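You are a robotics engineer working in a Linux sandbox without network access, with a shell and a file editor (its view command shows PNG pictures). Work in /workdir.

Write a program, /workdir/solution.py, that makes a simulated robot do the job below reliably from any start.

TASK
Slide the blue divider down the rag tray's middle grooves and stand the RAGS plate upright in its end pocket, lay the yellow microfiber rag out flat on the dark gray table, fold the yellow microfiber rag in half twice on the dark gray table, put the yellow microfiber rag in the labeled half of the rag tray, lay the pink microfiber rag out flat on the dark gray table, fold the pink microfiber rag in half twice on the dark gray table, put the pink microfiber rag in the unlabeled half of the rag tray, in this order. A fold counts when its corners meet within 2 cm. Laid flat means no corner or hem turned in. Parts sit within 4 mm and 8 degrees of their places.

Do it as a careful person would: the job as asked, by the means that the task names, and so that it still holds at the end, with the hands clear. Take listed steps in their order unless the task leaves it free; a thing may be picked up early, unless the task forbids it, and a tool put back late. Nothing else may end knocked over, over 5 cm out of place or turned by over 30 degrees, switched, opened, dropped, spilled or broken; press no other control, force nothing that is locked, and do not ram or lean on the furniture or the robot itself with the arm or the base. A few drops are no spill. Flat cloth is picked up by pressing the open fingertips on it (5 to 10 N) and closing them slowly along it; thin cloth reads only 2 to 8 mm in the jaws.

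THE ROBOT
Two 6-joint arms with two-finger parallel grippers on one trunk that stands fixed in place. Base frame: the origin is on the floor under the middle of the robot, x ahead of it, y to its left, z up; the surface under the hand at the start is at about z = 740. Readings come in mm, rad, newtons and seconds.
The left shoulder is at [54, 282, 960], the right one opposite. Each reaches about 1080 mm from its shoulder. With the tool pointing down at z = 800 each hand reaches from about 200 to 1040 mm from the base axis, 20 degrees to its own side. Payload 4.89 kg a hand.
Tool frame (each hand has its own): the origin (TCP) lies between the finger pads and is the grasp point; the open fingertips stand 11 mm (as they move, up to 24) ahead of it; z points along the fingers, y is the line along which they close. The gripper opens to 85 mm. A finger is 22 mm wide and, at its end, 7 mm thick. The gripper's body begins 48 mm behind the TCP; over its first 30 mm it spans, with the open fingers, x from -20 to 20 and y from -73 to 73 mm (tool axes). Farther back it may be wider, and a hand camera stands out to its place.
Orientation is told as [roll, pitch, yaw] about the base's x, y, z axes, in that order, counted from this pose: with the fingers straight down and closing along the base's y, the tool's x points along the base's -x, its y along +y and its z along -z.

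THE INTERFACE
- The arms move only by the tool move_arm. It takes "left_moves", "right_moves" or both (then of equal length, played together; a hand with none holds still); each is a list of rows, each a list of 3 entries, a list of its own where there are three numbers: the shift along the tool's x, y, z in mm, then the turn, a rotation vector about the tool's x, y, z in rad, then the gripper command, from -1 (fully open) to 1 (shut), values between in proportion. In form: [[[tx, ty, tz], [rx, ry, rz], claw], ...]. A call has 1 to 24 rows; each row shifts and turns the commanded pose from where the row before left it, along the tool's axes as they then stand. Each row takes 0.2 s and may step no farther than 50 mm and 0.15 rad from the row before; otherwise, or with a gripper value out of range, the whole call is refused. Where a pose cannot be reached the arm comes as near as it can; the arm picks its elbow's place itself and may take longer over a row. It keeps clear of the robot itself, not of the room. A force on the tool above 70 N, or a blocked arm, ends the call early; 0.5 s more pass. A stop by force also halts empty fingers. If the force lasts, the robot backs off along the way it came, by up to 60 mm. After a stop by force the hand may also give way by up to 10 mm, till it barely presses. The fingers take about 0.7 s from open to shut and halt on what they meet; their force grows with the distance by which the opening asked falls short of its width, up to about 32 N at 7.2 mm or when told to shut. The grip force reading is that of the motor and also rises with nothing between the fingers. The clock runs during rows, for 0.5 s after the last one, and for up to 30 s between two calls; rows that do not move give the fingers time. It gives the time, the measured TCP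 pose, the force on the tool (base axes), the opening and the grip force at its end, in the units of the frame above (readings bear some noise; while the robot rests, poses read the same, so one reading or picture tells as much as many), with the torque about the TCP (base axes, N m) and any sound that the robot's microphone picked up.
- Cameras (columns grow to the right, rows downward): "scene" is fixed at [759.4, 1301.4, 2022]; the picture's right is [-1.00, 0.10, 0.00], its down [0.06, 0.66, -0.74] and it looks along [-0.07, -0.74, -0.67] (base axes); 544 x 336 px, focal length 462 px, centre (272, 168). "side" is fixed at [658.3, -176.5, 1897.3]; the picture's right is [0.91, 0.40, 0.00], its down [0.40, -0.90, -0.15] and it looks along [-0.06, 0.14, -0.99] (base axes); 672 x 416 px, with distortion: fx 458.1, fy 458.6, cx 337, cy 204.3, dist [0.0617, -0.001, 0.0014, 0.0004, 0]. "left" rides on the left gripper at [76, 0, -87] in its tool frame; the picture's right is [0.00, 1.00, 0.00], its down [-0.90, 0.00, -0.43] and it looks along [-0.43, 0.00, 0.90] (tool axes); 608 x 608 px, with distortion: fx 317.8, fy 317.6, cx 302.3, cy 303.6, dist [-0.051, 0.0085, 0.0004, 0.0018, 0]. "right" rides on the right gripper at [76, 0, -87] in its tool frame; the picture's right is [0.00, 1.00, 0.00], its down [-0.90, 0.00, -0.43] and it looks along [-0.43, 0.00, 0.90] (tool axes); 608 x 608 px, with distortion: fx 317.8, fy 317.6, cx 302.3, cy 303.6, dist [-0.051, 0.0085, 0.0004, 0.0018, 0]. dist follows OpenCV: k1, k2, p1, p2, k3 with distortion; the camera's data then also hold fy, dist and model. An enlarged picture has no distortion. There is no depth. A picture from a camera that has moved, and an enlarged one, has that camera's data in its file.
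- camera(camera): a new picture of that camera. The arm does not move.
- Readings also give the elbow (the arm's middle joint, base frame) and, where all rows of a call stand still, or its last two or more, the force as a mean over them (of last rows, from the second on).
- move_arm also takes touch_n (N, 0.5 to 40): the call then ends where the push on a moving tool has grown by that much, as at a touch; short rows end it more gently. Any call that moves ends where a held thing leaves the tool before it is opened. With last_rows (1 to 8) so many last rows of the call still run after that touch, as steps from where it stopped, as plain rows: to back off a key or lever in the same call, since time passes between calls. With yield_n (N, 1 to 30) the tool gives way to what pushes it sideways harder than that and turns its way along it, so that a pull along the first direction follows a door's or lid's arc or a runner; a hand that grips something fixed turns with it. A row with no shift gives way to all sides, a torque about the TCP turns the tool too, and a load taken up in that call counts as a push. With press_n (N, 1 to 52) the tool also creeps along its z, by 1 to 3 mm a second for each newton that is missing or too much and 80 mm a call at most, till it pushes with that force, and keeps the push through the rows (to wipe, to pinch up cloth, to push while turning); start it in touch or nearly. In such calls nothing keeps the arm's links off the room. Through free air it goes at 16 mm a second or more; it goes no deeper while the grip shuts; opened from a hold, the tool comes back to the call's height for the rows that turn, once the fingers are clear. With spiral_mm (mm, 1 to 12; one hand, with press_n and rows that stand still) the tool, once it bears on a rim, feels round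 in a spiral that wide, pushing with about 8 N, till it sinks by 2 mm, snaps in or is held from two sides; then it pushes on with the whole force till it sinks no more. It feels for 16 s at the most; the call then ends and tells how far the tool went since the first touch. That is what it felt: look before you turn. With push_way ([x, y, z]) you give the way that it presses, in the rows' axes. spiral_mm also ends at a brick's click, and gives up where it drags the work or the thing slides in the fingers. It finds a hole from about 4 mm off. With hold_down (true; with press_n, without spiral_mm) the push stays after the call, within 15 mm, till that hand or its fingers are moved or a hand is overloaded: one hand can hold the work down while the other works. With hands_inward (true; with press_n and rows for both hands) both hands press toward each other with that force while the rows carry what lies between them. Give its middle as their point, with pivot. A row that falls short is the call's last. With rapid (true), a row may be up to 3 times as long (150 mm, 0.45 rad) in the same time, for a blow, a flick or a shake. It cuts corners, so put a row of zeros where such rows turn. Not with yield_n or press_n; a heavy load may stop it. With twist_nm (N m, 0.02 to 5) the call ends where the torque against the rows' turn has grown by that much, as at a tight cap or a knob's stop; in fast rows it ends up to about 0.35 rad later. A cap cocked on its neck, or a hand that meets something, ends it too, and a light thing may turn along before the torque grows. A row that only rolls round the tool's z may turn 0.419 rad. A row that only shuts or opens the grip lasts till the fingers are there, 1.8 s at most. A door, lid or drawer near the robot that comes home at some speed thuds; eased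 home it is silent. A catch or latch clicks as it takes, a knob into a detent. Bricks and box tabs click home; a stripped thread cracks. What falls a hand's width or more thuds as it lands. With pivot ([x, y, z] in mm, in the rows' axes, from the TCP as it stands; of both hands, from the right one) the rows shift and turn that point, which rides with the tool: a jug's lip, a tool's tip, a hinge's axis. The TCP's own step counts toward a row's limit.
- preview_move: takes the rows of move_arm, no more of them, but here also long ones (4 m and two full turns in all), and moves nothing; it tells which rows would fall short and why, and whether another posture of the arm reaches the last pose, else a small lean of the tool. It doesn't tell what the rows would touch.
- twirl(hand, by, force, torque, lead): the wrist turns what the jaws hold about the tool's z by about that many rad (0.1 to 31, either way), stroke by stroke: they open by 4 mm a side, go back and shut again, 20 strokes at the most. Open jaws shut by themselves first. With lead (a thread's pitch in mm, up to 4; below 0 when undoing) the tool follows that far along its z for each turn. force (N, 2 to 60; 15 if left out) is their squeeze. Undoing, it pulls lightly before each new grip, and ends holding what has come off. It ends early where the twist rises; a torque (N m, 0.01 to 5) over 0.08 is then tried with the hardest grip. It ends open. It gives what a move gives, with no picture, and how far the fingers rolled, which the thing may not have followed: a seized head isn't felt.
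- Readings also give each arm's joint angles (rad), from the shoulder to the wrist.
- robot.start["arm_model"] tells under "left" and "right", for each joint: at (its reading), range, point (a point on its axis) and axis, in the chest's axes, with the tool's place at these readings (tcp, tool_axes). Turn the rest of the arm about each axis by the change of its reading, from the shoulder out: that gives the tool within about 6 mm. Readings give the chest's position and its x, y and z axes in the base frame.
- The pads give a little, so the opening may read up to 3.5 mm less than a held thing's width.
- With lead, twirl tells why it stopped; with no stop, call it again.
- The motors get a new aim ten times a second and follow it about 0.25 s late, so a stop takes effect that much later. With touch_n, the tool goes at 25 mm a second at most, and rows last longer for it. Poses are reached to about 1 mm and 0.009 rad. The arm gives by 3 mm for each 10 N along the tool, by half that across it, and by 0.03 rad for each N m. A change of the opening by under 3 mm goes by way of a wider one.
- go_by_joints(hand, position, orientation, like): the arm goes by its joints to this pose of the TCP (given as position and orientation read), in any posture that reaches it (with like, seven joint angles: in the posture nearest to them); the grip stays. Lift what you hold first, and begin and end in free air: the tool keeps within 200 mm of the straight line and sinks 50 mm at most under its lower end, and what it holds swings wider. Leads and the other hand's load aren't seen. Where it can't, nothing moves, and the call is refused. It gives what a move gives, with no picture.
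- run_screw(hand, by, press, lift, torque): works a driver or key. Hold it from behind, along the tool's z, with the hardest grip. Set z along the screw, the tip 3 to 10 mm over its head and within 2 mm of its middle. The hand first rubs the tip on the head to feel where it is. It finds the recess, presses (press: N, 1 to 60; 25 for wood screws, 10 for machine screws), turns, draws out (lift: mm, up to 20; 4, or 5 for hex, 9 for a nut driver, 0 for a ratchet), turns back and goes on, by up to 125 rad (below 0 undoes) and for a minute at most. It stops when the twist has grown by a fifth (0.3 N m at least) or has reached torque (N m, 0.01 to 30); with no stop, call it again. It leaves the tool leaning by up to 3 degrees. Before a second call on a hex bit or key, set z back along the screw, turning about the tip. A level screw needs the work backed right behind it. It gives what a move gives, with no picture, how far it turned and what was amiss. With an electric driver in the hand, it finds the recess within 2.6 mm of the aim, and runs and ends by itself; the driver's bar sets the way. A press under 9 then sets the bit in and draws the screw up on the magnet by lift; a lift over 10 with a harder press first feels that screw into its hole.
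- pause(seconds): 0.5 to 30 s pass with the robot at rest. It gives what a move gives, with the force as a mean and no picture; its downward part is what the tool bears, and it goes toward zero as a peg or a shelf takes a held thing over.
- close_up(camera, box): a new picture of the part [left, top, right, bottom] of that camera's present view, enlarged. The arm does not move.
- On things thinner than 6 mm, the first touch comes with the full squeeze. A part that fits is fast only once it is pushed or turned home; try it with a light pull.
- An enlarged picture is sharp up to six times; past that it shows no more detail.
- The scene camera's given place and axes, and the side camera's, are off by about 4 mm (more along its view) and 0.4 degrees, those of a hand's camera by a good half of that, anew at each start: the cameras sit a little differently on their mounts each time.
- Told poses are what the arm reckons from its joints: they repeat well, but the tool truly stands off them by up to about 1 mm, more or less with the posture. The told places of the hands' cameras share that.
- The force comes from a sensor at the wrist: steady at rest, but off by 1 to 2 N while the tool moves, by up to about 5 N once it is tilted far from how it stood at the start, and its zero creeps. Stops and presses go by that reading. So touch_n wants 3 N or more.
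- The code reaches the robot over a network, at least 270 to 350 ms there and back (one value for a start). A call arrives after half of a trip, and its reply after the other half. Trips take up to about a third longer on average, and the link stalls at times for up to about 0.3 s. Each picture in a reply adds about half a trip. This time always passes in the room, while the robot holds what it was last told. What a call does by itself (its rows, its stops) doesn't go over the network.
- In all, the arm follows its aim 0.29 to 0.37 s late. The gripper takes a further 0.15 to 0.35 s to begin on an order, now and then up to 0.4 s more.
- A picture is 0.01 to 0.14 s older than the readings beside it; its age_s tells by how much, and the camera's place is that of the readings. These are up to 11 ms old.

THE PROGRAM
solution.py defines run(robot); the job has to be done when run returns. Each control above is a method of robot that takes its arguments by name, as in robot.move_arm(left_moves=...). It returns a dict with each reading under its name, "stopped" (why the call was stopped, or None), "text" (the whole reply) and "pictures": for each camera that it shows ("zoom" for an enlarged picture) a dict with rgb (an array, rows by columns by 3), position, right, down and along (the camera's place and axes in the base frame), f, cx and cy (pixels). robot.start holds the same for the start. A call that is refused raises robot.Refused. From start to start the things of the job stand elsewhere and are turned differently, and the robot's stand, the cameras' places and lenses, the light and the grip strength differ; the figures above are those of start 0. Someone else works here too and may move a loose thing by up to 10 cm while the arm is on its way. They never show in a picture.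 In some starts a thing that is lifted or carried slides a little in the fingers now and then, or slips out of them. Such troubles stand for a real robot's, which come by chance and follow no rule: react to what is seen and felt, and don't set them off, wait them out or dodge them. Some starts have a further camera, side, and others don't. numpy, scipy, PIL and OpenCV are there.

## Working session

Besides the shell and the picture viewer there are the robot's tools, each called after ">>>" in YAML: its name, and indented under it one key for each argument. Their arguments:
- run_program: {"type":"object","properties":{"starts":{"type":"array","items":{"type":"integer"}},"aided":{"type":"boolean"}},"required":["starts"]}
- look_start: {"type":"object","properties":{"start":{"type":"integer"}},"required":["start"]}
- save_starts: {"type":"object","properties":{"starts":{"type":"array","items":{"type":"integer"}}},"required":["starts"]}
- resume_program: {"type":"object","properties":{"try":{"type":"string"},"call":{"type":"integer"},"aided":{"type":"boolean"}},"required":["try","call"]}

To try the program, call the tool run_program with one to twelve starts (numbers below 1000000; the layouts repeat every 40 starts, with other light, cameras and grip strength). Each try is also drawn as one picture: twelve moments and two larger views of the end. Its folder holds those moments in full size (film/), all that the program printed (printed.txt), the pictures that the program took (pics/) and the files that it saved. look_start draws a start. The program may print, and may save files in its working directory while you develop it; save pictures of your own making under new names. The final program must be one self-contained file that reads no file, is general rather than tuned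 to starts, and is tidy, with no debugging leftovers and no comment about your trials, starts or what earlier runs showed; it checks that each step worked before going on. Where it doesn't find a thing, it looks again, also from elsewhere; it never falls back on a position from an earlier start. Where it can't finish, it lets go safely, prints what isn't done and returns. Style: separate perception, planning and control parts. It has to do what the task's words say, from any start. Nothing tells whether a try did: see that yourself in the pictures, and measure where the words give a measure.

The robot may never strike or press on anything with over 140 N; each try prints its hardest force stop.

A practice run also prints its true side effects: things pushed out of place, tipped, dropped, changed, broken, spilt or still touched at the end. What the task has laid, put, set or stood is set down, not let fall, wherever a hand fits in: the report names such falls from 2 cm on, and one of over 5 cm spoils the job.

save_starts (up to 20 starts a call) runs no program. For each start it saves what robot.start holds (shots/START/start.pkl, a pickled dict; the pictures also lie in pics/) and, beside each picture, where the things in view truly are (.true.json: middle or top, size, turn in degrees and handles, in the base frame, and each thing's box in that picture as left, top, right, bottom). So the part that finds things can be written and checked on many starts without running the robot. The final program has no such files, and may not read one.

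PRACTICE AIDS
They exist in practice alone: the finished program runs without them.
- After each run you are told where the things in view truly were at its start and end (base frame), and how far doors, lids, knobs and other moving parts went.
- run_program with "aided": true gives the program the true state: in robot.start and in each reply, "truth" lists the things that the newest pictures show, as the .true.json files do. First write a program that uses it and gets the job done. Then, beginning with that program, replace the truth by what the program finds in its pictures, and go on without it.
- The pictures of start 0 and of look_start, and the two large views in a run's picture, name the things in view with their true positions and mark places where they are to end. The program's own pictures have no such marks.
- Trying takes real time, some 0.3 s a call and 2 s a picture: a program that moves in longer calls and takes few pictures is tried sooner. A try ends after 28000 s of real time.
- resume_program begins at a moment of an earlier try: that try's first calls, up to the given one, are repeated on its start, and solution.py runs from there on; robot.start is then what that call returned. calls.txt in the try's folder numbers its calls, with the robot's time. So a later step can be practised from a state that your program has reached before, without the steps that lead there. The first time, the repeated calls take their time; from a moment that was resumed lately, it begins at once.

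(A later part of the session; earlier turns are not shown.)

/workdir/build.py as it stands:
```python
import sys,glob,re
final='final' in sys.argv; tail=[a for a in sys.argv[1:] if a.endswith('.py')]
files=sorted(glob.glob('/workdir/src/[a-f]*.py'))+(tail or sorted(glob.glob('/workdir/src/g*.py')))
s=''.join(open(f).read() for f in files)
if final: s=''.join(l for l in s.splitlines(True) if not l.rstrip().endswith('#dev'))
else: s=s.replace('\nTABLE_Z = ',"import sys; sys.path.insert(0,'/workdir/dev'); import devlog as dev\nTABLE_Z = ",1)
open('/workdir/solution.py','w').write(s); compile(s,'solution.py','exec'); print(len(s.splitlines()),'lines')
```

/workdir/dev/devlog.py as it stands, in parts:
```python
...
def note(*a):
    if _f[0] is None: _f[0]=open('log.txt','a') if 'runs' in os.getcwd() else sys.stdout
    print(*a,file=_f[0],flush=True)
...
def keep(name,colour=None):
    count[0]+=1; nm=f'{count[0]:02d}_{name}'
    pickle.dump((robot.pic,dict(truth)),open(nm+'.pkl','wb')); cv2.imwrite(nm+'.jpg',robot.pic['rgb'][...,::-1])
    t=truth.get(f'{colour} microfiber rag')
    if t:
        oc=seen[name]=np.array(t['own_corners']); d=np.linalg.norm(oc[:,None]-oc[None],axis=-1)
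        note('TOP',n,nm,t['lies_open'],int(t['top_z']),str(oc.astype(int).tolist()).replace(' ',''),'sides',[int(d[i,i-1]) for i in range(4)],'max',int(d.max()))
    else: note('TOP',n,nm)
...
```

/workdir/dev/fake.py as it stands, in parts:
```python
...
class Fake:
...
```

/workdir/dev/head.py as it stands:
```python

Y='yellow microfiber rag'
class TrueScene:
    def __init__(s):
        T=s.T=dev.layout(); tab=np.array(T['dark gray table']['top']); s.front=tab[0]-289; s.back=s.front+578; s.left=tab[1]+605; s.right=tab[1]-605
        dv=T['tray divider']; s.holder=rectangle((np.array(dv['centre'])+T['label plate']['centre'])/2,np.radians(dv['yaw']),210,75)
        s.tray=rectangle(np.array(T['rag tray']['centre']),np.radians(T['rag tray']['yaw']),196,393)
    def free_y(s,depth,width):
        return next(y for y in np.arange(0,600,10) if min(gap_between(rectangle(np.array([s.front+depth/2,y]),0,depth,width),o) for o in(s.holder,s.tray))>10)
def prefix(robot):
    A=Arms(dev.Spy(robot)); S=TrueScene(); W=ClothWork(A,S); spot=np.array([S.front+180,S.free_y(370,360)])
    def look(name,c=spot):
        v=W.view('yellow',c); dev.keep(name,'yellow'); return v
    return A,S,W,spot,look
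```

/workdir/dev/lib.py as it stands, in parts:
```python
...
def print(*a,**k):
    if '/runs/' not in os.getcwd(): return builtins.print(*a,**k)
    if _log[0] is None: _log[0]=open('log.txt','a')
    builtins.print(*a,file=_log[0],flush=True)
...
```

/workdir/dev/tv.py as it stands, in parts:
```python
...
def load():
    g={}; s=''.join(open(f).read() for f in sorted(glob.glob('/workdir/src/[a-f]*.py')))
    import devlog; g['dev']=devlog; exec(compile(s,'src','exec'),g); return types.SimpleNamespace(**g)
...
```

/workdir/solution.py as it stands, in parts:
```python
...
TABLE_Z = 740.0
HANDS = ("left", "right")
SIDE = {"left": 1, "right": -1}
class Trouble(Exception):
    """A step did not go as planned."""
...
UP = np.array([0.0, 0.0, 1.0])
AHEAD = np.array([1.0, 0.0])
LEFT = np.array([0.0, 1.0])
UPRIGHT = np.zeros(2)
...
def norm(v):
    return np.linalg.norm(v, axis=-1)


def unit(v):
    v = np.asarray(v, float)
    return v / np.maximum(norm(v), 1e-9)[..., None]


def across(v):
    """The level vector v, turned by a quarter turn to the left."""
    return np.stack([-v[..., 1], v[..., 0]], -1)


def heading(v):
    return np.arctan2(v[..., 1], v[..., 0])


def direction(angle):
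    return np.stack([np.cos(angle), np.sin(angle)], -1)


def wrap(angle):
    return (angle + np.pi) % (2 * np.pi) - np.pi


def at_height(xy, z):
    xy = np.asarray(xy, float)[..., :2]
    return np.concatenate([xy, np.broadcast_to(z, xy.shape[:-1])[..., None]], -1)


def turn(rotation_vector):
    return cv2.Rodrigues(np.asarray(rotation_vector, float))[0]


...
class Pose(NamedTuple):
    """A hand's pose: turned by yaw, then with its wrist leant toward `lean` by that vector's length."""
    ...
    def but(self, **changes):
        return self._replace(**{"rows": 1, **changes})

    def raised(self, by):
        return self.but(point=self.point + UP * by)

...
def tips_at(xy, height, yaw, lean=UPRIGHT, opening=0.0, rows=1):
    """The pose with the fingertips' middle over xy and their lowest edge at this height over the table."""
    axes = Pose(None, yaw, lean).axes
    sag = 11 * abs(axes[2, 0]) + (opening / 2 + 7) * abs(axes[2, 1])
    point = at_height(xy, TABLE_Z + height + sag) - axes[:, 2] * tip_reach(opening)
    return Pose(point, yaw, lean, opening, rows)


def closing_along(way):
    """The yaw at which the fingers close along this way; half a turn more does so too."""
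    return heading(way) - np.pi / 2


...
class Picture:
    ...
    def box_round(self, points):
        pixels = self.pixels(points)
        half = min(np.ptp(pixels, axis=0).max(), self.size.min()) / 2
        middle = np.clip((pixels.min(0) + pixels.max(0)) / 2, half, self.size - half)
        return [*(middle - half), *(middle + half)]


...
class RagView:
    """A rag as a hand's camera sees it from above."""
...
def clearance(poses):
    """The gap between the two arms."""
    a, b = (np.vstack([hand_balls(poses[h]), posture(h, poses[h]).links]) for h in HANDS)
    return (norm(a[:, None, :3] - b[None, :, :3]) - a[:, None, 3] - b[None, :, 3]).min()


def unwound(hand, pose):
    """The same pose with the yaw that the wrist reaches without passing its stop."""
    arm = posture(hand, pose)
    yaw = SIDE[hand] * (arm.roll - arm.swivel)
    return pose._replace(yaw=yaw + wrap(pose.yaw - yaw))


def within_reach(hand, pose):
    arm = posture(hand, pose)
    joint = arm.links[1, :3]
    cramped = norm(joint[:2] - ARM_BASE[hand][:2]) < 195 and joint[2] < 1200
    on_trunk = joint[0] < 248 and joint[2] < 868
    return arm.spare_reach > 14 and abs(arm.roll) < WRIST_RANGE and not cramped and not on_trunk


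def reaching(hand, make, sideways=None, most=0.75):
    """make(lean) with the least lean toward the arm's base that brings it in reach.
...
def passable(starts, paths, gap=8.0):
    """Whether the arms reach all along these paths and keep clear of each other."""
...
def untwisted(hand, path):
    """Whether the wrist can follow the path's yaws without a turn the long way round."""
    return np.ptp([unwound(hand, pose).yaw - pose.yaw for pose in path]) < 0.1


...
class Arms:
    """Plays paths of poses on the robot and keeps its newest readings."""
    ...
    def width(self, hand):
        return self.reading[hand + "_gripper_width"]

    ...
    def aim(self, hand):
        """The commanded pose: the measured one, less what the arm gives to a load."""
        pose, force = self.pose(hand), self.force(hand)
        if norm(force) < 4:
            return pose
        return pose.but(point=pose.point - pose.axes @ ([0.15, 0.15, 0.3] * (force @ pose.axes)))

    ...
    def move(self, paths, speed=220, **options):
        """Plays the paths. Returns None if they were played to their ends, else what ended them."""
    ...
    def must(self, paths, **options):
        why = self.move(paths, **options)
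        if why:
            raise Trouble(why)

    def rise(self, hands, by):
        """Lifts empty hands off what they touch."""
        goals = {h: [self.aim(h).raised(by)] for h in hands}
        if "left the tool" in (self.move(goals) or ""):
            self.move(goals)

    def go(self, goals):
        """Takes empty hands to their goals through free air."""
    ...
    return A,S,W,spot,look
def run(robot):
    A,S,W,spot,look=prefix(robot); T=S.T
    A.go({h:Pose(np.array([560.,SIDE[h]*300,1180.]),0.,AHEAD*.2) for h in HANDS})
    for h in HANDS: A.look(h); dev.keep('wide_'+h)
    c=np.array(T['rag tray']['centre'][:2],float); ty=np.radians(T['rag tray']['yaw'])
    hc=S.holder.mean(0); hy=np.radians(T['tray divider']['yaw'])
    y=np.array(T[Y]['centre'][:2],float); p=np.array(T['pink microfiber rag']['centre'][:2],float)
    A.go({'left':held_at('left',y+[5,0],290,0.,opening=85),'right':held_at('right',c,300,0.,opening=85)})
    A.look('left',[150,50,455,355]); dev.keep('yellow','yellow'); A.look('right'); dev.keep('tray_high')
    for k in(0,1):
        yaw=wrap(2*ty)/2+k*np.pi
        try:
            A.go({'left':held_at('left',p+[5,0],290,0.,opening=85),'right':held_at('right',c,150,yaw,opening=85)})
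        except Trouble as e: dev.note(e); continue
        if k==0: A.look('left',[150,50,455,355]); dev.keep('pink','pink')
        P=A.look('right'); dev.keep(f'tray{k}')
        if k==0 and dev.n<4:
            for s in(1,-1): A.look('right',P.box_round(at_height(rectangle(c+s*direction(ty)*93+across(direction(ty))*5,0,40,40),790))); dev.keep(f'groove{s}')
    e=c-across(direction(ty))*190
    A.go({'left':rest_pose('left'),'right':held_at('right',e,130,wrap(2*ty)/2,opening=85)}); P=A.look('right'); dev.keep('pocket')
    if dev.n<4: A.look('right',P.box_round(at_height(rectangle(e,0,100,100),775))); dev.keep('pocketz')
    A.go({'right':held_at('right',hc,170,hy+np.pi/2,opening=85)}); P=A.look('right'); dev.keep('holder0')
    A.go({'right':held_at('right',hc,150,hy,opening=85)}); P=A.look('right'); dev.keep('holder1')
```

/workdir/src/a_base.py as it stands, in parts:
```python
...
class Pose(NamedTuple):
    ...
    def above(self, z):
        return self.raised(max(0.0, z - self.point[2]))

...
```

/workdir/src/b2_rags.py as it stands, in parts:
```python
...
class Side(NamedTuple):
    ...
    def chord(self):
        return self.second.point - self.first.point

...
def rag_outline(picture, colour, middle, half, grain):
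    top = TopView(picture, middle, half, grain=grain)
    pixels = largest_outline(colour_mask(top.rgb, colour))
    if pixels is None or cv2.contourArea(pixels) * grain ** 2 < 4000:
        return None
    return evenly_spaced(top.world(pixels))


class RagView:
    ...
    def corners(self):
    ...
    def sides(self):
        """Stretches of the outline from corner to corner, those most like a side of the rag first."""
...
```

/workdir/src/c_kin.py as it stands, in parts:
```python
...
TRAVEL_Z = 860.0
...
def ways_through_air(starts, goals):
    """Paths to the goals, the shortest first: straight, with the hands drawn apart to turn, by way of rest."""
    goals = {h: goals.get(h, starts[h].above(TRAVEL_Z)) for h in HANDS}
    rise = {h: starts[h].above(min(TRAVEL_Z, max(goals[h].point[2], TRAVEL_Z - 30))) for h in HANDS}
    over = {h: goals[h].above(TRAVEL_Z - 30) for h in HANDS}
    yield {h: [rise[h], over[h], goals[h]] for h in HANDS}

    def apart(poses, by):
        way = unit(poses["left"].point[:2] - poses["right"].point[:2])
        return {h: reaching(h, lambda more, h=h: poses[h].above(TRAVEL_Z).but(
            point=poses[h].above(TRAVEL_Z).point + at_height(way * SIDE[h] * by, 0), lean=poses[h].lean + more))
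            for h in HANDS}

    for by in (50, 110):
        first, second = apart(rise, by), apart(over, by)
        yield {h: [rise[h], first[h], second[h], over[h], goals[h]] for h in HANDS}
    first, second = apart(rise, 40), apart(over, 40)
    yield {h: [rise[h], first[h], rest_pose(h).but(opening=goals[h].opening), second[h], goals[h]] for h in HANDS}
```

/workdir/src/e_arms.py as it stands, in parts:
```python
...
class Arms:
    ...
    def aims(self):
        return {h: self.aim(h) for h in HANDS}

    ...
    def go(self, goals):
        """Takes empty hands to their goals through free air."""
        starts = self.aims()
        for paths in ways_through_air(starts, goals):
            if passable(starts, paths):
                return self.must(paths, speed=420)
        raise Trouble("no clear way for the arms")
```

View /workdir/v/b.png

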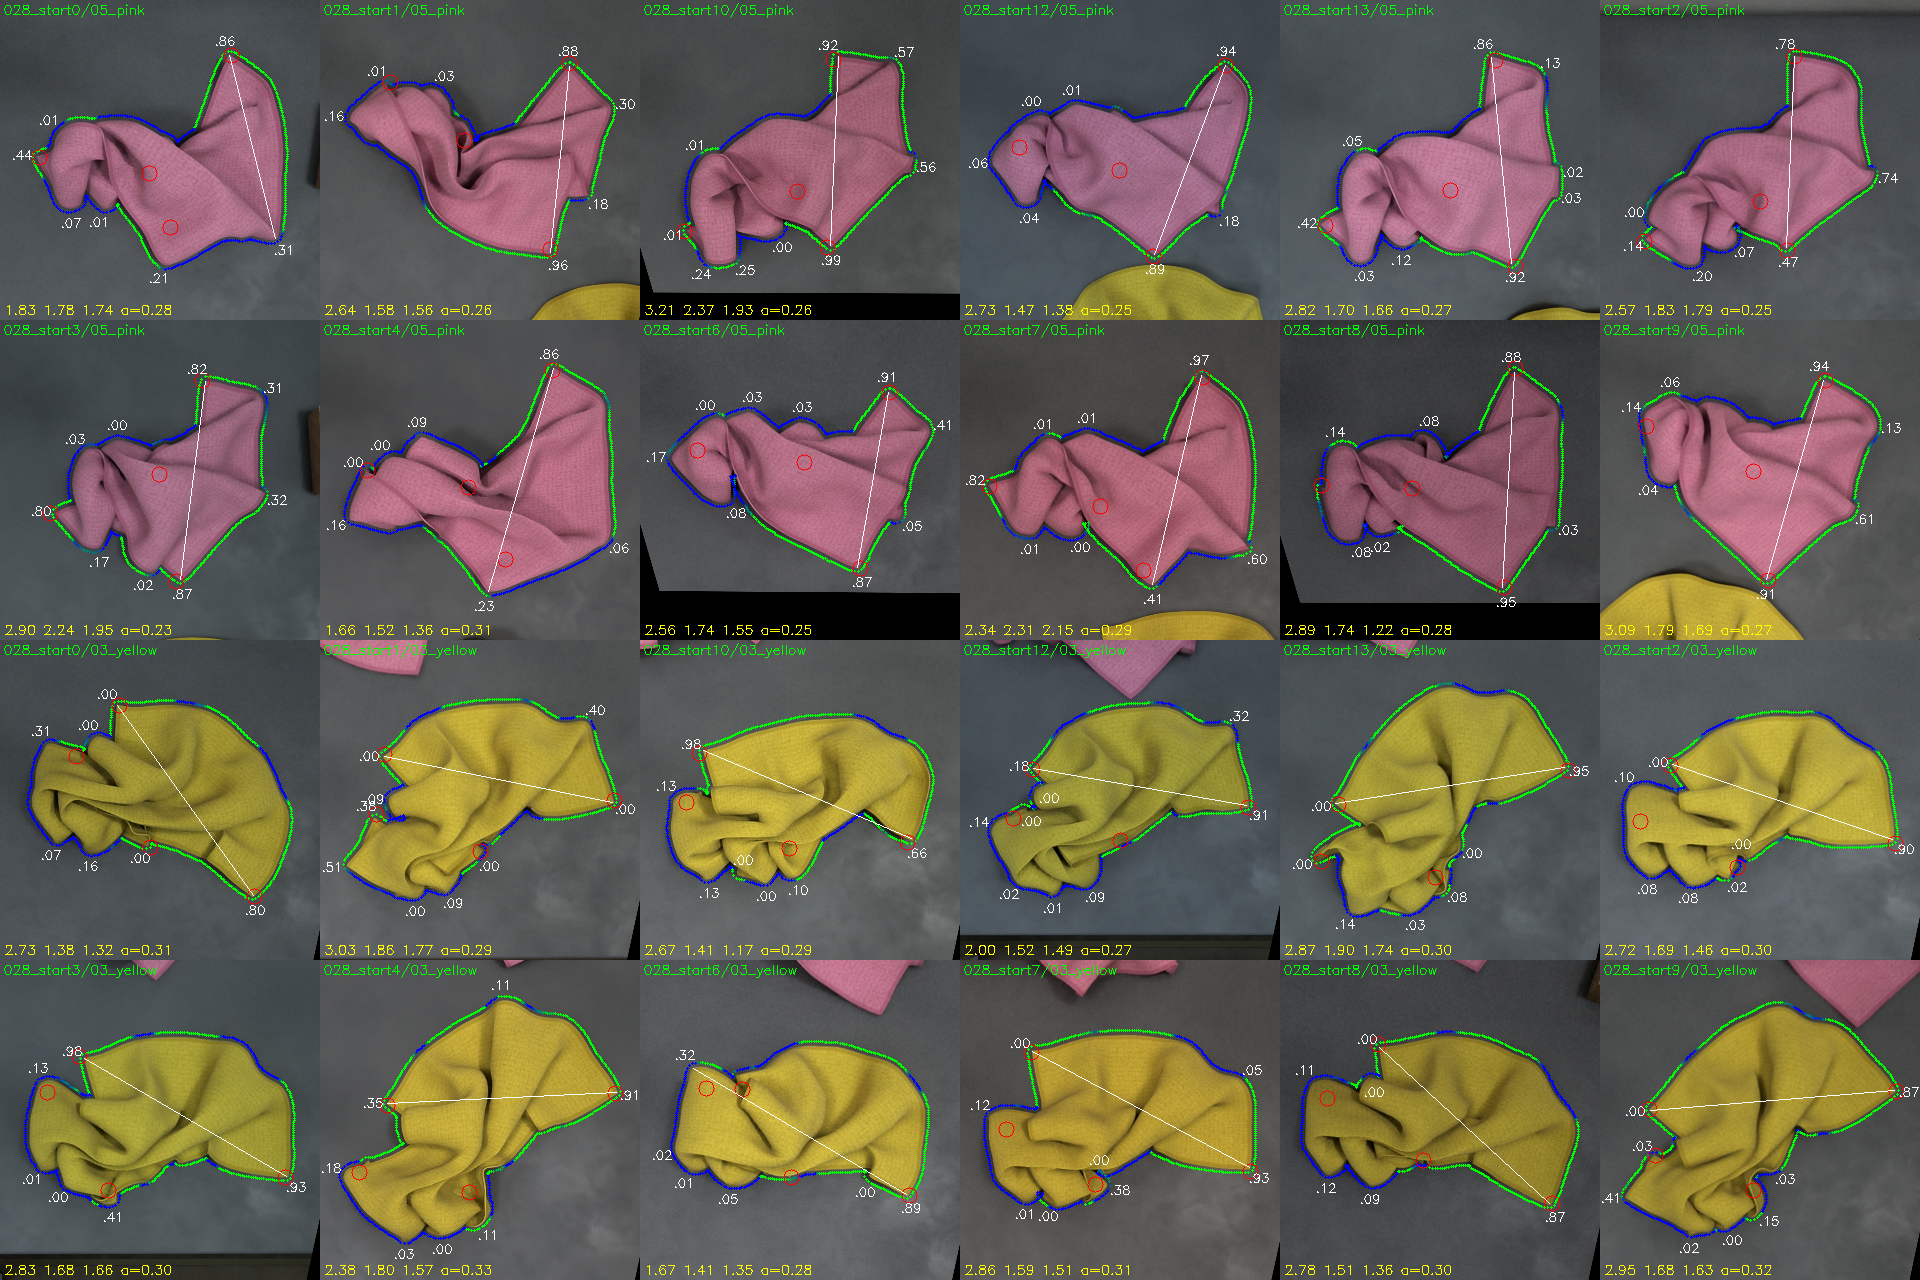

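View /workdir/v/a.png

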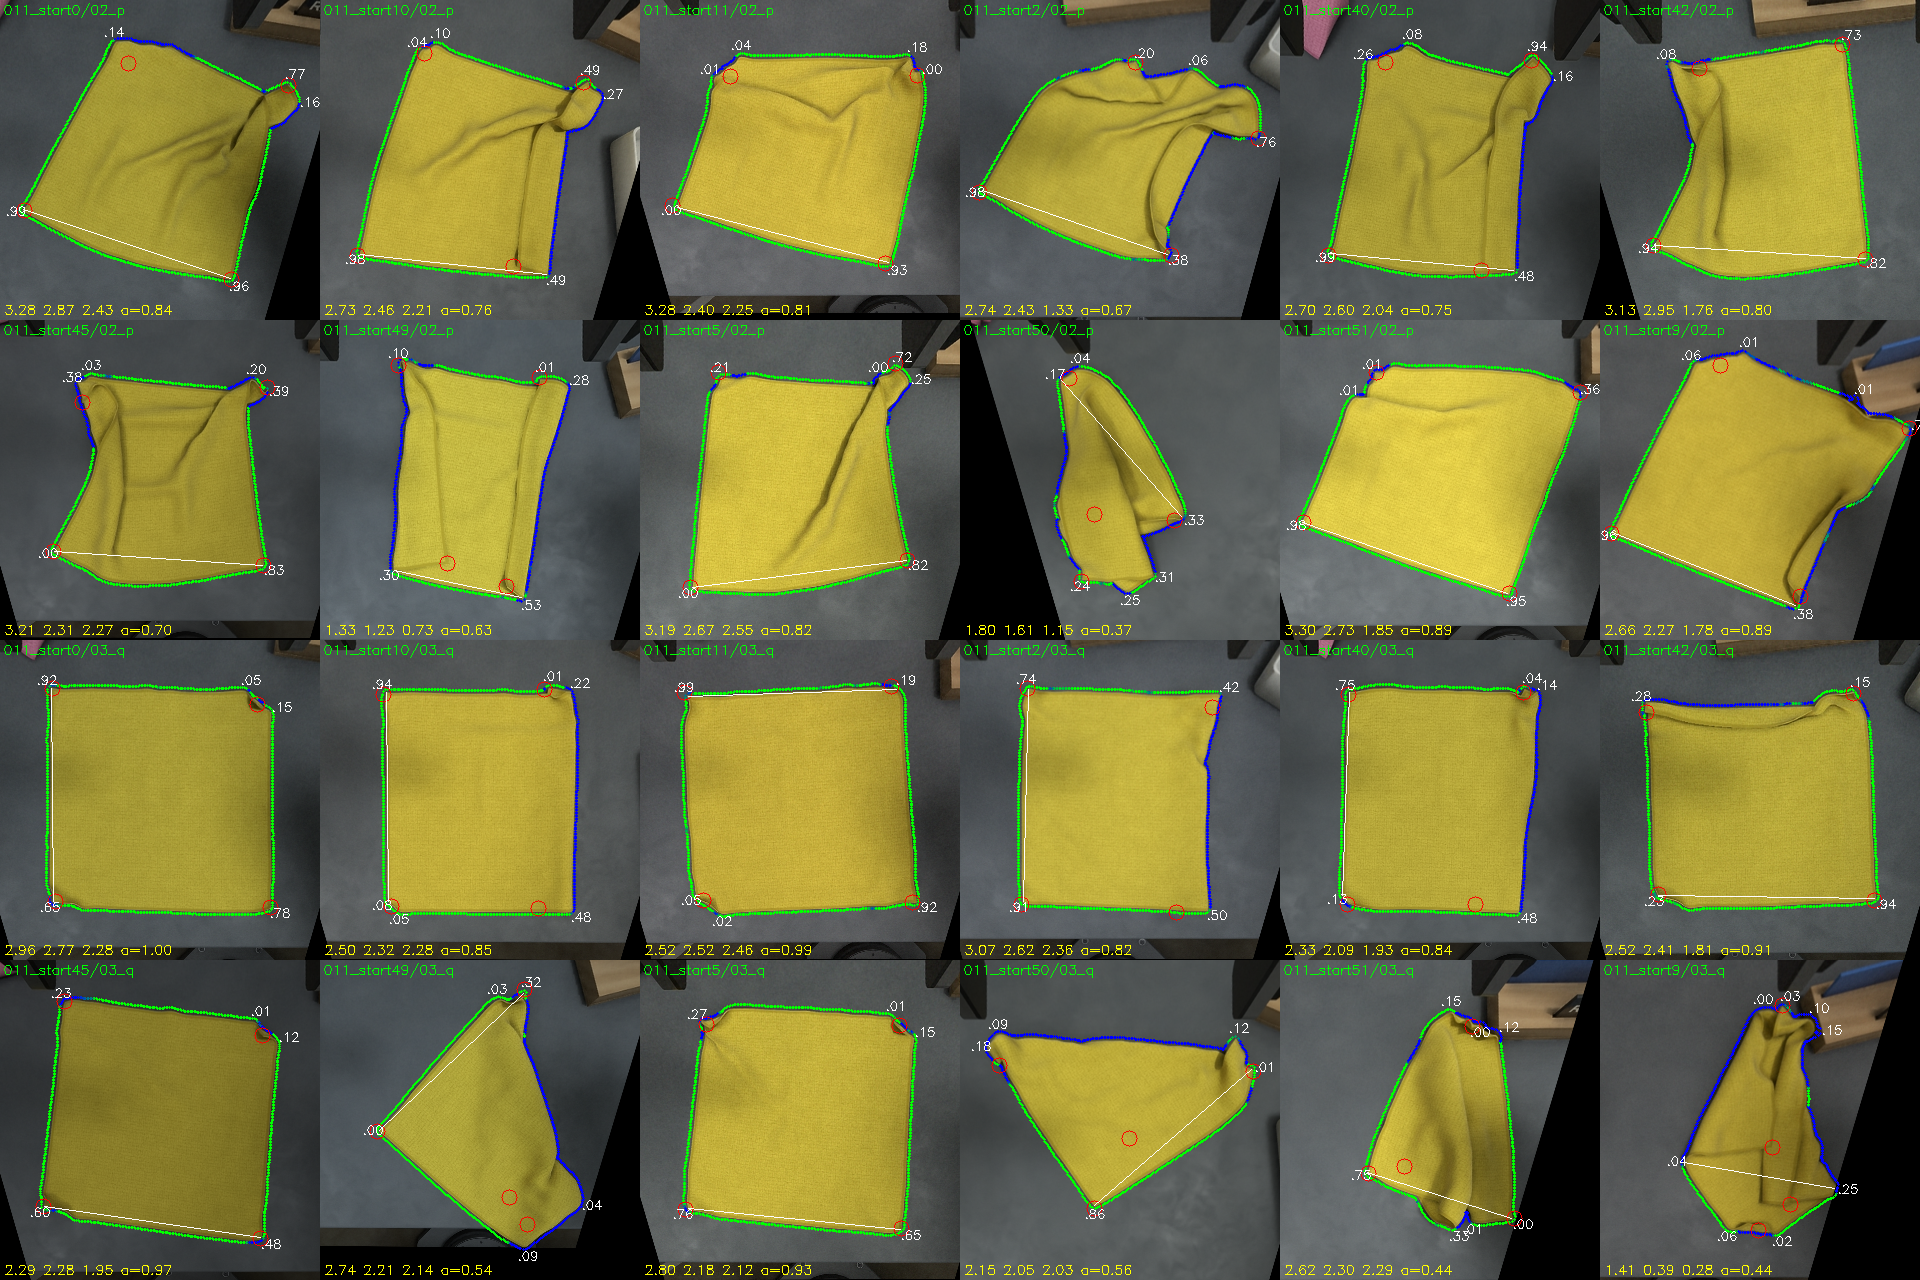

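```bash
cd /workdir; cat > src/d1_cloth_plan.py <<'E'


# ---------------------------------------------------------------- planning: gripping cloth

OVERHANG = 34.0


def held_at(hand, xy, height, yaw, lean=UPRIGHT, opening=0.0, rows=1):
    return reaching(hand, lambda more: tips_at(xy, height, yaw, lean + more, opening, rows))


def standing_at(hand, xy, yaw, opening, splay=0.0):
    """Open fingertips that stand level just over the table; the wrist leans only across their closing line."""
    sideways = direction(yaw)
    lean = reaching(hand, lambda more: tips_at(xy, 70, yaw, sideways * splay + more, opening), sideways).lean
    return tips_at(xy, 6, yaw, lean, opening)


def lower_tip_at(xy, height, yaw, way, slant, opening=0.0, rows=1):
    """The wrist leans toward `way`; the finger on that side has its pad's end over xy, at this height."""
    pose = Pose(np.zeros(3), yaw, way * slant, opening, rows)
    middle = at_height(xy - way * opening / 2 * np.cos(slant), TABLE_Z + height + opening / 2 * np.sin(slant))
    return pose._replace(point=middle - pose.tips)


def followable(hand, path):
    return untwisted(hand, path) and all(within_reach(hand, pose) for pose in path)


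def both_ways(way):
    """The two yaws at which the fingers close along this way."""
    return wrap(closing_along(way) + np.array([0, np.pi]))


class Pinch(NamedTuple):
    """Open fingertips set down round `start` and shut along the table to meet at `end`."""
    start: np.ndarray
    end: np.ndarray
    yaw: float
    lean: np.ndarray
    opening: float

    def pose(self, height, shut=0.0, rows=1):
        xy = self.start + (self.end - self.start) * shut
        return tips_at(xy, height, self.yaw, self.lean, self.opening * (1 - shut), rows)


def plan_pinch(hand, start, end, yaw, opening, splay=0.0):
    return Pinch(start, end, yaw, standing_at(hand, start, yaw, opening, splay).lean, opening)


class Clamp(NamedTuple):
    """Cloth that juts out over the table's edge is taken from below and above, which leaves no crease."""
    edge: np.ndarray
    inward: np.ndarray
    overhang: float
    yaw: float
    slant: float

    @property
    def bite(self):
        return self.overhang - 6

    @property
    def tips(self):
        return self.edge - self.inward * 6

    def pose(self, out, height, opening, rows=1):
        return lower_tip_at(self.edge - self.inward * out, height, self.yaw, -self.inward, self.slant, opening, rows)

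    def path(self, layers):
        """The lower finger comes in deep, then rises with the drooping cloth on its pad."""
        out, under = 6 + self.bite * (1 - np.sin(self.slant)), -self.bite * np.cos(self.slant)
        return [self.pose(self.overhang + 18, 70, 80), self.pose(self.overhang + 18, under - 22, 80),
                self.pose(9, under - 22, 80), self.pose(out, under, 72, 3), self.pose(6, 1, 45, 4),
                self.pose(6, 1, 2 + 2 * layers, 5), self.pose(6, 1, 0, 2)]

    def lift(self, length):
        """Peels the cloth off the table till this length of it hangs from the fingers."""
        return [lower_tip_at(self.tips + self.inward * 0.6 * length * (1 - np.cos(t)), 4 + length * np.sin(t),
                             self.yaw, -self.inward, self.slant * (1 - t / (np.pi / 2)))
                for t in np.linspace(0, np.pi / 2, 5)[1:]]


def plan_clamp(hand, edge, inward, overhang, yaw=None):
    """A clamp with the hand as level as the trunk allows, and its camera outward unless a yaw is given."""
    yaw = -SIDE[hand] * np.pi / 2 if yaw is None else yaw
    yaw += wrap(2 * (closing_along(inward) - yaw)) / 2
    for slant in np.arange(0.7, 0.2, -0.05):
        clamp = Clamp(edge, inward, overhang, yaw, slant)
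        if followable(hand, clamp.path(1)):
            return clamp
    raise Trouble("the table's edge is out of reach")


def clamp_along(hand, near, far, length, front, yaw=None):
    """A clamp on the line from near to far. The length of cloth along it tells how much droops over the edge."""
    inward = unit(far - near)
    edge = far - inward * (far[0] - front) / inward[0]
    return plan_clamp(hand, edge, inward, length - norm(far - edge), yaw)


def let_go_path(hand, xy, height, clamp, way):
    """From where a clamped end is held: the outer finger draws away from under it, and it sinks flat."""
    wide = clamp.bite + 12
    for slant in np.arange(0.3, -0.6, -0.05):
        path = [lower_tip_at(xy + way * out, height + up, clamp.yaw, way, slant, opening, rows)
                for out, up, opening, rows in ((0, 0, 0, 1), (10, 0, 12, 2), (wide + 2, 0, wide, 4),
                                               (wide + 2, 0, wide, 1), (wide + 2, 60, wide, 1))]
        if followable(hand, path):
            return path
    raise Trouble("the far end of the rag is out of reach")


def slide_path(hand, start, goal, swing, line):
    """Open fingertips, set down along this line, shift the cloth under them and then turn it."""
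    paths = [[standing_at(hand, xy, yaw + twist, 84) for xy, twist in (
        *((xy, 0) for xy in np.linspace(start, goal, 3)),
        *((goal, twist) for twist in np.linspace(0, swing, 2 + int(abs(swing) / 0.4))[1:]))]
        for yaw in both_ways(line)]
    paths = [path for path in paths if followable(hand, path)]
    return min(paths, key=lambda path: abs(path[0].yaw + path[-1].yaw), default=None)
E
cat > src/d2_fold_plan.py <<'E'


# ---------------------------------------------------------------- planning: spreading, folding and stowing

def hang_pose(hand, spot, half_span, yaw, rows=1):
    return held_at(hand, spot + [-130, SIDE[hand] * half_span], 320, yaw, rows=rows)


def draw_path(hand, front, y, yaw, end):
    """Lowers a hanging rag before the table and draws it over the edge, which smooths it."""
    return [held_at(hand, [x, y], height, yaw) for x, height in (
        (front - 40, 305), (front - 40, 225), (front + 100, 115), (end - 80, 35))]


def plan_corner_pinches(side, spot):
    """For each hand a pinch on one corner of the side, and the yaw at which the rag then hangs untwisted."""
    swing = wrap(np.pi / 2 - heading(side.chord))
    options = {h: [] for h in HANDS}
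    for hand, corner in (("right", side.first), ("left", side.second)):
        twist = swing + wrap(heading(np.array([-1, -SIDE[hand]])) - heading(corner.inward) - swing)
        depth, opening, sweep, slew = dev.opt['pinch']
        start = corner.point + corner.inward * depth
        closing = corner.inward
        if slew:  #dev
            closing = turn(UP * SIDE[hand] * np.pi / 4)[:2, :2] @ corner.inward; start = corner.point + closing * depth - SIDE[hand] * across(closing) * slew  #dev
        for yaw, splay in itertools.product(both_ways(closing), (0.0, 0.25, 0.5)):
            outward = np.sign(direction(yaw) @ side.chord) * SIDE[hand]
            pinch = plan_pinch(hand, start, start + corner.inward * sweep, yaw, opening, splay * outward)
            y = spot[1] + SIDE[hand] * 110
            if followable(hand, [pinch.pose(5), pinch.pose(70, 1), hang_pose(hand, spot, 110, yaw + twist),
                                 *draw_path(hand, spot[0] - 180, y, yaw + twist, spot[0] + 150)]):
                options[hand].append((pinch, yaw + twist))
    for pair in sorted(itertools.product(*options.values()), key=lambda p: sum(norm(pinch.lean) for pinch, _ in p)):
        plan = dict(zip(HANDS, pair))
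        paths = {h: [pinch.pose(5), pinch.pose(5, 1), pinch.pose(80, 1), hang_pose(h, spot, 85, yaw)]
                 for h, (pinch, yaw) in plan.items()}
        first = {h: unwound(h, paths[h][0]) for h in HANDS}
        if clearance(first) > 12 and passable(first, paths):
            return plan
    return None


def fold_path(hand, clamp, far, layers):
    """The arc that lays the clamped end on the far end, and the way to let go there."""
    way, height = clamp.inward, 14 + 2 * layers
    end = far - way * (clamp.bite + dev.opt.get('excess', 9))
    release = let_go_path(hand, end, height, clamp, way)
    slant, radius = release[0].lean @ way, norm(end - clamp.tips) / 2
    arc = [lower_tip_at(clamp.tips + way * radius * (1 - np.cos(t)), height * t / np.pi + 0.72 * radius * np.sin(t),
                        clamp.yaw, way, np.interp(t, [0, np.pi / 2, np.pi], [-clamp.slant, min(0, slant), slant]))
           for t in np.linspace(0, np.pi, 9)[1:]]
    return arc, release[1:]


def stow_path(hand, middle, way, yaw, diagonal, bite):
    """Lays a folded rag that hangs by a corner along a diagonal of its half of the tray."""
    end, hang = middle + way * (diagonal / 2 - bite - 5), diagonal - bite

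    def pose(back, height, slant=0.0, opening=0.0, rows=1):
        return held_at(hand, end - way * back, height, yaw, way * slant, opening, rows)

    return ([pose(hang - 10, hang + 85), pose(hang - 10, hang + 15)],
            [pose(hang - 35, hang - 2), pose(0.55 * hang, 0.72 * hang, 0.15), pose(0.22 * hang, 0.38 * hang, 0.2),
             pose(0, 19, 0.2)],
            [pose(0, 19, 0.2, 18, 3), pose(0, 19, 0.2, 18), pose(-2, 64, 0.15, 18, 5), pose(-2, 115, 0, 18)])
E
cat > src/f1_cloth_ctl.py <<'E'


# ---------------------------------------------------------------- control: cloth

def each(paths, pick):
    return {h: pick(path) for h, path in paths.items()}


class ClothWork:
    """The hands' work on one rag."""

    def __init__(self, arms, scene, colour, middle, spot):
        self.arms, self.scene, self.colour, self.middle, self.spot = arms, scene, colour, middle, spot

    def view(self, name=''):
        """Looks at the rag from right above, wherever it has got to."""
        for _ in range(3):
            over = self.middle
            self.arms.go({"left": held_at("left", over + [5, 0], 290, 0.0, opening=85),
                          "right": held_at("right", [min(over[0] - 50, 600), over[1] - 350], 270, 0.0, opening=85)})
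            wide = self.arms.look("left")
            outline = rag_outline(wide, self.colour, over, 400, 2.0)
            if outline is None:
                raise Trouble("rag lost")
            self.middle = (outline.min(0) + outline.max(0)) / 2
            if norm(self.middle - over) < 75:
                break
        margin = outline + 22 * unit(outline - self.middle)
        view = RagView(self.arms.look("left", wide.box_round(at_height(margin, TABLE_Z))), self.colour, self.middle)
        dev.keep(name + '_' + self.colour[0].upper(), self.colour)  #dev
        return view

    def check_hold(self, hands):
        if any(self.arms.width(h) < 0.8 for h in hands):
            raise Trouble("the fingers hold nothing")

    def slide(self, start, goal, swing, line):
        """Shifts and turns the rag with open fingertips pressed on it."""
        arms = self.arms
        paths = (slide_path("left", start, goal, swing, turn(UP * slew)[:2, :2] @ line) for slew in (0, 0.8, -0.8, 1.6))
        path = next(filter(None, paths), None)
        if path is None:
            raise Trouble("the rag is out of reach")
        arms.go({"left": path[0].raised(70)})
        arms.must({"left": path[:1]})
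        arms.must({"left": [path[0].but(rows=5)]}, press_n=6)
        sunk = arms.aim("left").point[2] - path[0].point[2]
        arms.move({"left": [pose.raised(sunk) for pose in path[1:]]}, speed=130, press_n=6)
        arms.rise(["left"], 70)
        self.middle = goal + turn(UP * swing)[:2, :2] @ (self.middle - start)

    def pinch(self, pinches):
        arms = self.arms
        arms.go(each(pinches, lambda p: p.pose(70)))
        arms.must(each(pinches, lambda p: [p.pose(6)]))
        arms.must(each(pinches, lambda p: [p.pose(6, rows=4), *(p.pose(6, s) for s in np.linspace(0, 1, 7)[1:])]),
                  press_n=9)
        self.check_hold(pinches)

    def clamp(self, clamps, layers):
        paths = each(clamps, lambda c: c.path(layers))
        self.arms.go(each(paths, lambda p: p[0]))
        self.arms.must(each(paths, lambda p: p[1:]), speed=150)
        self.check_hold(clamps)

    def stretch(self, yaws):
        """Draws the hands apart till the hanging rag is taut. Returns each hand's y, eased off a little."""
        self.arms.move({h: [hang_pose(h, self.spot, 155, yaws[h], rows=12)] for h in HANDS}, touch_n=4)
        self.check_hold(HANDS)
        half_span = (self.arms.pose("left").tips[1] - self.arms.pose("right").tips[1]) / 2 - 4
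        dev.note('span', 2 * half_span)  #dev
        return {h: self.spot[1] + SIDE[h] * half_span for h in HANDS}

    def spread_by_corners(self, plan):
        arms, yaws, end = self.arms, each(plan, lambda p: p[1]), self.scene.front + 290
        self.pinch(each(plan, lambda p: p[0]))
        arms.must({h: [pinch.pose(80, 1), hang_pose(h, self.spot, 85, yaw)] for h, (pinch, yaw) in plan.items()})
        ys = self.stretch(yaws)
        paths = {h: draw_path(h, self.scene.front, ys[h], yaws[h], end) + [held_at(h, [end, ys[h]], 8, yaws[h])]
                 for h in HANDS}
        arms.must(paths, speed=180)
        self.middle = np.array([end - 120, self.spot[1]])
        arms.move(each(paths, lambda p: [tips_at(p[-1].tips, height, p[-1].yaw, p[-1].lean, 36, rows)
                                         for height, rows in ((8, 3), (8, 1), (70, 1))]))

    def spread_from_edge(self, side):
        """Clamps the two corners that jut out, lets the rag hang by them and draws it onto the table."""
        arms, front, end = self.arms, self.scene.front, self.scene.front + 295
        clamps = {}
        for hand, point in (("left", side.points[25]), ("right", side.points[-26])):
            clamps[hand] = plan_clamp(hand, np.array([front, point[1]]), AHEAD, 1.15 * (front - point[0]))
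        dev.note('clamps', [c.overhang for c in clamps.values()])  #dev
        self.clamp(clamps, 1)
        yaws, half_span = each(clamps, lambda c: c.yaw), (clamps["left"].edge[1] - clamps["right"].edge[1]) / 2
        arms.must({h: c.lift(120)[:2] + [hang_pose(h, self.spot, half_span - 6, c.yaw)] for h, c in clamps.items()})
        ys = self.stretch(yaws)
        release = {h: let_go_path(h, np.array([end, ys[h]]), 14, c, AHEAD) for h, c in clamps.items()}
        arms.must({h: draw_path(h, front, ys[h], yaws[h], end) + release[h][:1] for h in HANDS}, speed=180)
        self.middle = np.array([end - 115, self.spot[1]])
        arms.move(each(release, lambda p: p[1:]), speed=150)

    def fold(self, corners, length, places, layers):
        """Folds the end that juts out onto the far end. places: hand, and its share of the way from right to left."""
        clamps, paths = {}, {}
        for hand, share in places.items():
            near, far = corners[:2] + (corners[:1:-1] - corners[:2]) * share
            clamps[hand] = clamp_along(hand, near, far, length, self.scene.front)
            paths[hand] = fold_path(hand, clamps[hand], far, layers)
        dev.note('clamps', [c.overhang for c in clamps.values()])  #dev
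        self.clamp(clamps, layers)
        self.arms.must(each(paths, lambda p: p[0]), speed=110)
        self.check_hold(places)
        self.arms.move(each(paths, lambda p: p[1]), speed=150)
        self.middle = corners.mean(0) + AHEAD * length / 4
E
python3 - <<'E'
s=open('dev/head.py').read(); s=s[:s.index('def prefix')]
s+='''def prefix(robot):
    A=Arms(dev.Spy(robot)); S=TrueScene(); spot=np.array([S.front+180,S.free_y(370,360)])
    return A,S,{c:ClothWork(A,S,c,np.array(S.T[c+' microfiber rag']['centre'][:2]),spot) for c in('yellow','pink')}
def park(W):
    v=W.view('park'); g=np.array([W.scene.back-112,max(v.middle[1],W.scene.holder[:,1].max()+150)])
    if v.outline[:,0].min()<W.scene.front+350: W.slide(v.middle,g,0.,LEFT)
def one_pass(W,v):
    side=v.sides()[0]; front=W.scene.front; dev.note('side',round(side.trust,2),round(side.bulge),norm(side.chord).round(),round(v.area/294**2,2))
    if v.area>.5*294**2 and side.bulge<40 and norm(side.chord)>200:
        swing=wrap(-np.pi/2-heading(side.chord)); grip=(side.points[25]+side.points[-26])/2; start=grip+across(unit(side.chord))*115
        W.slide(start,np.array([front+115-OVERHANG,W.spot[1]]),swing,unit(side.chord)); v=W.view('edge')
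        side=next(s for s in v.sides() if max(s.points[25][0],s.points[-26][0])<front-12); W.spread_from_edge(side); return
    swing=wrap(np.pi/2-heading(side.chord)); plan=abs(swing)<1 and plan_corner_pinches(side,W.spot)
    if not plan:
        W.slide(v.middle,W.spot-[20,0],swing,LEFT); v=W.view('slid'); side=next(s for s in v.sides() if s.chord[1]>0); plan=plan_corner_pinches(side,W.spot)
    if not plan: raise Trouble('no plan')
    W.spread_by_corners(plan)
'''
open('dev/head.py','w').write(s)
open('dev/t_f.py','w').write(s+'''def run(robot):
    A,S,W=prefix(robot); dev.opt['pinch']=[(22,50,25,0),(42,40,0,0),(55,50,0,0),(45,40,0,14)][dev.var]
    try:
        park(W['pink']); W=W['yellow']
        for k in range(2): one_pass(W,W.view(f'p{k}'))
        W.view('p2')
    except Trouble as e: dev.note('TROUBLE',e)
''')
E
python3 build.py dev/t_f.py; cat > tmp/fk.py <<'E'
import sys,runpy,pickle,glob; sys.path.insert(0,'/workdir/dev'); import fake,devlog as dev, numpy as np
for n in(1,47,93,121,127,133):
    dev.n=n; dev.var=n//40; g=runpy.run_path('/workdir/solution.py'); L=g['run'].__globals__; print('----',n)
    dev.keep=lambda *a:None; dev.snap=lambda *a,**k:None; dev.result=print; dev.moved=lambda *a:None
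    fs=iter([f'028_start{n%40}/05_pink',f'028_start{n%40}/03_yellow','011_start5/02_p','027_start5/01_edge1','011_start5/06_flat'])
    def view(s,name=''):
        pic,tr=pickle.load(open(f'/workdir/runs/{next(fs)}.pkl','rb')); print(name); return L['RagView'](L['Picture'](pic),s.colour,np.array(tr[s.colour+' microfiber rag']['centre'][:2]))
    L['ClothWork'].view=view
    try: g['run'](fake.Fake(n%40,None))
    except StopIteration as e: print('stop')
E
cd tmp; python3 fk.py
```

```text
900 lines
---- 1
park
p0
side 3.03 74 218.0 0.29
span 302.0
p1
side 3.19 19 289.0 0.82
TROUBLE no clear way for the arms
---- 47
park
p0
side 2.86 74 231.0 0.31
span 302.0
p1
side 3.19 19 289.0 0.82
TROUBLE no clear way for the arms
---- 93
park
p0
side 2.87 91 217.0 0.3
span 302.0
p1
side 3.19 19 289.0 0.82
edge
TROUBLE the table's edge is out of reach
---- 121
park
p0
side 3.03 74 218.0 0.29
span 302.0
p1
side 3.19 19 289.0 0.82
TROUBLE no clear way for the arms
---- 127
park
p0
side 2.86 74 231.0 0.31
span 302.0
p1
side 3.19 19 289.0 0.82
TROUBLE no clear way for the arms
---- 133
park
p0
side 2.87 91 217.0 0.3
span 302.0
p1
side 3.19 19 289.0 0.82
edge
TROUBLE the table's edge is out of reach
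```

```bash
cd /workdir/tmp; sed -e 's/for n in(1,47,93,121,127,133)/for n in(1,)/; s/; dev.moved=lambda \*a:None//' fk.py > fk2.py; python3 fk2.py | cut -c1-160
```

```text
---- 1
park
[2.2 #1] slide:797 n=7 l [749, 258, 827] F[0.0, 0.0, 0.0] w84.0 r [570, -324, 1070] F[0.0, 0.0, 0.0] w85.0 
[3.5 #2] slide:798 n=2 l [749, 258, 757] F[0.0, 0.0, 0.0] w84.0 
[5.3 #3] slide:799 n=5 press_n l [749, 258, 757] F[0.0, 0.0, 0.0] w84.0 
[7.6 #4] slide:801 n=7 press_n l [877, 258, 757] F[0.0, 0.0, 0.0] w84.0 
[8.8 #5] slide:802 n=2 l [877, 258, 827] F[0.0, 0.0, 0.0] w84.0 
p0
side 3.03 74 218.0 0.29
[11.3 #6] pinch:807 n=8 l [586, 203, 831] F[0.0, 0.0, 0.0] w50.0 r [560, 28, 833] F[0.0, 0.0, 0.0] w50.0 
[12.6 #7] pinch:808 n=2 l [586, 203, 767] F[0.0, 0.0, 0.0] w50.0 r [560, 28, 769] F[0.0, 0.0, 0.0] w50.0 
[15.4 #8] pinch:809 n=10 press_n l [585, 178, 770] F[0.0, 0.0, 0.0] w3 r [572, 50, 772] F[0.0, 0.0, 0.0] w3 
[18.7 #9] spread_by_corners:830 n=12 l [461, 225, 1084] F[0.0, 0.0, 0.0] w3 r [461, 55, 1084] F[0.0, 0.0, 0.0] w3 
[21.9 #10] stretch:821 n=12 touch_n l [461, 295, 1084] F[0.0, 0.0, 0.0] w3 r [461, -15, 1084] F[0.0, 0.0, 0.0] w3 
span 302.0
[26.4 #11] spread_by_corners:834 n=18 l [701, 291, 772] F[0.0, 0.0, 0.0] w3 r [701, -11, 772] F[0.0, 0.0, 0.0] w3 
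[28.4 #12] spread_by_corners:836 n=6 l [701, 291, 833] F[0.0, 0.0, 0.0] w36.0 r [701, -11, 833] F[0.0, 0.0, 0.0] w36.0 
p1
side 3.19 19 289.0 0.82
TROUBLE no clear way for the arms
```

```bash
cd /workdir; python3 - <<'E'
p='src/c_kin.py'; s=open(p).read()
s=s.replace('''    goals = {h: goals.get(h, starts[h].above(TRAVEL_Z)) for h in HANDS}
''','')
open(p,'w').write(s)
p='src/e_arms.py'; s=open(p).read()
s=s.replace('''        """Takes empty hands to their goals through free air."""
        starts = self.aims()
        for paths in ways_through_air(starts, goals):
            if passable(starts, paths):
                return self.must(paths, speed=420)
''','''        """Takes empty hands to their goals through free air. A hand with no goal stays, or else makes room."""
        starts = self.aims()
        for idle in (lambda h: starts[h].above(TRAVEL_Z), rest_pose):
            for paths in ways_through_air(starts, {h: goals.get(h) or idle(h) for h in HANDS}):
                if passable(starts, paths):
                    return self.must(paths, speed=420)
''')
open(p,'w').write(s)
E
python3 build.py dev/t_f.py; cd tmp; python3 fk.py | grep -c TROUBLE;  python3 fk.py | grep TROUBLE
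```

```text
900 lines
2
TROUBLE the table's edge is out of reach
TROUBLE the table's edge is out of reach
```

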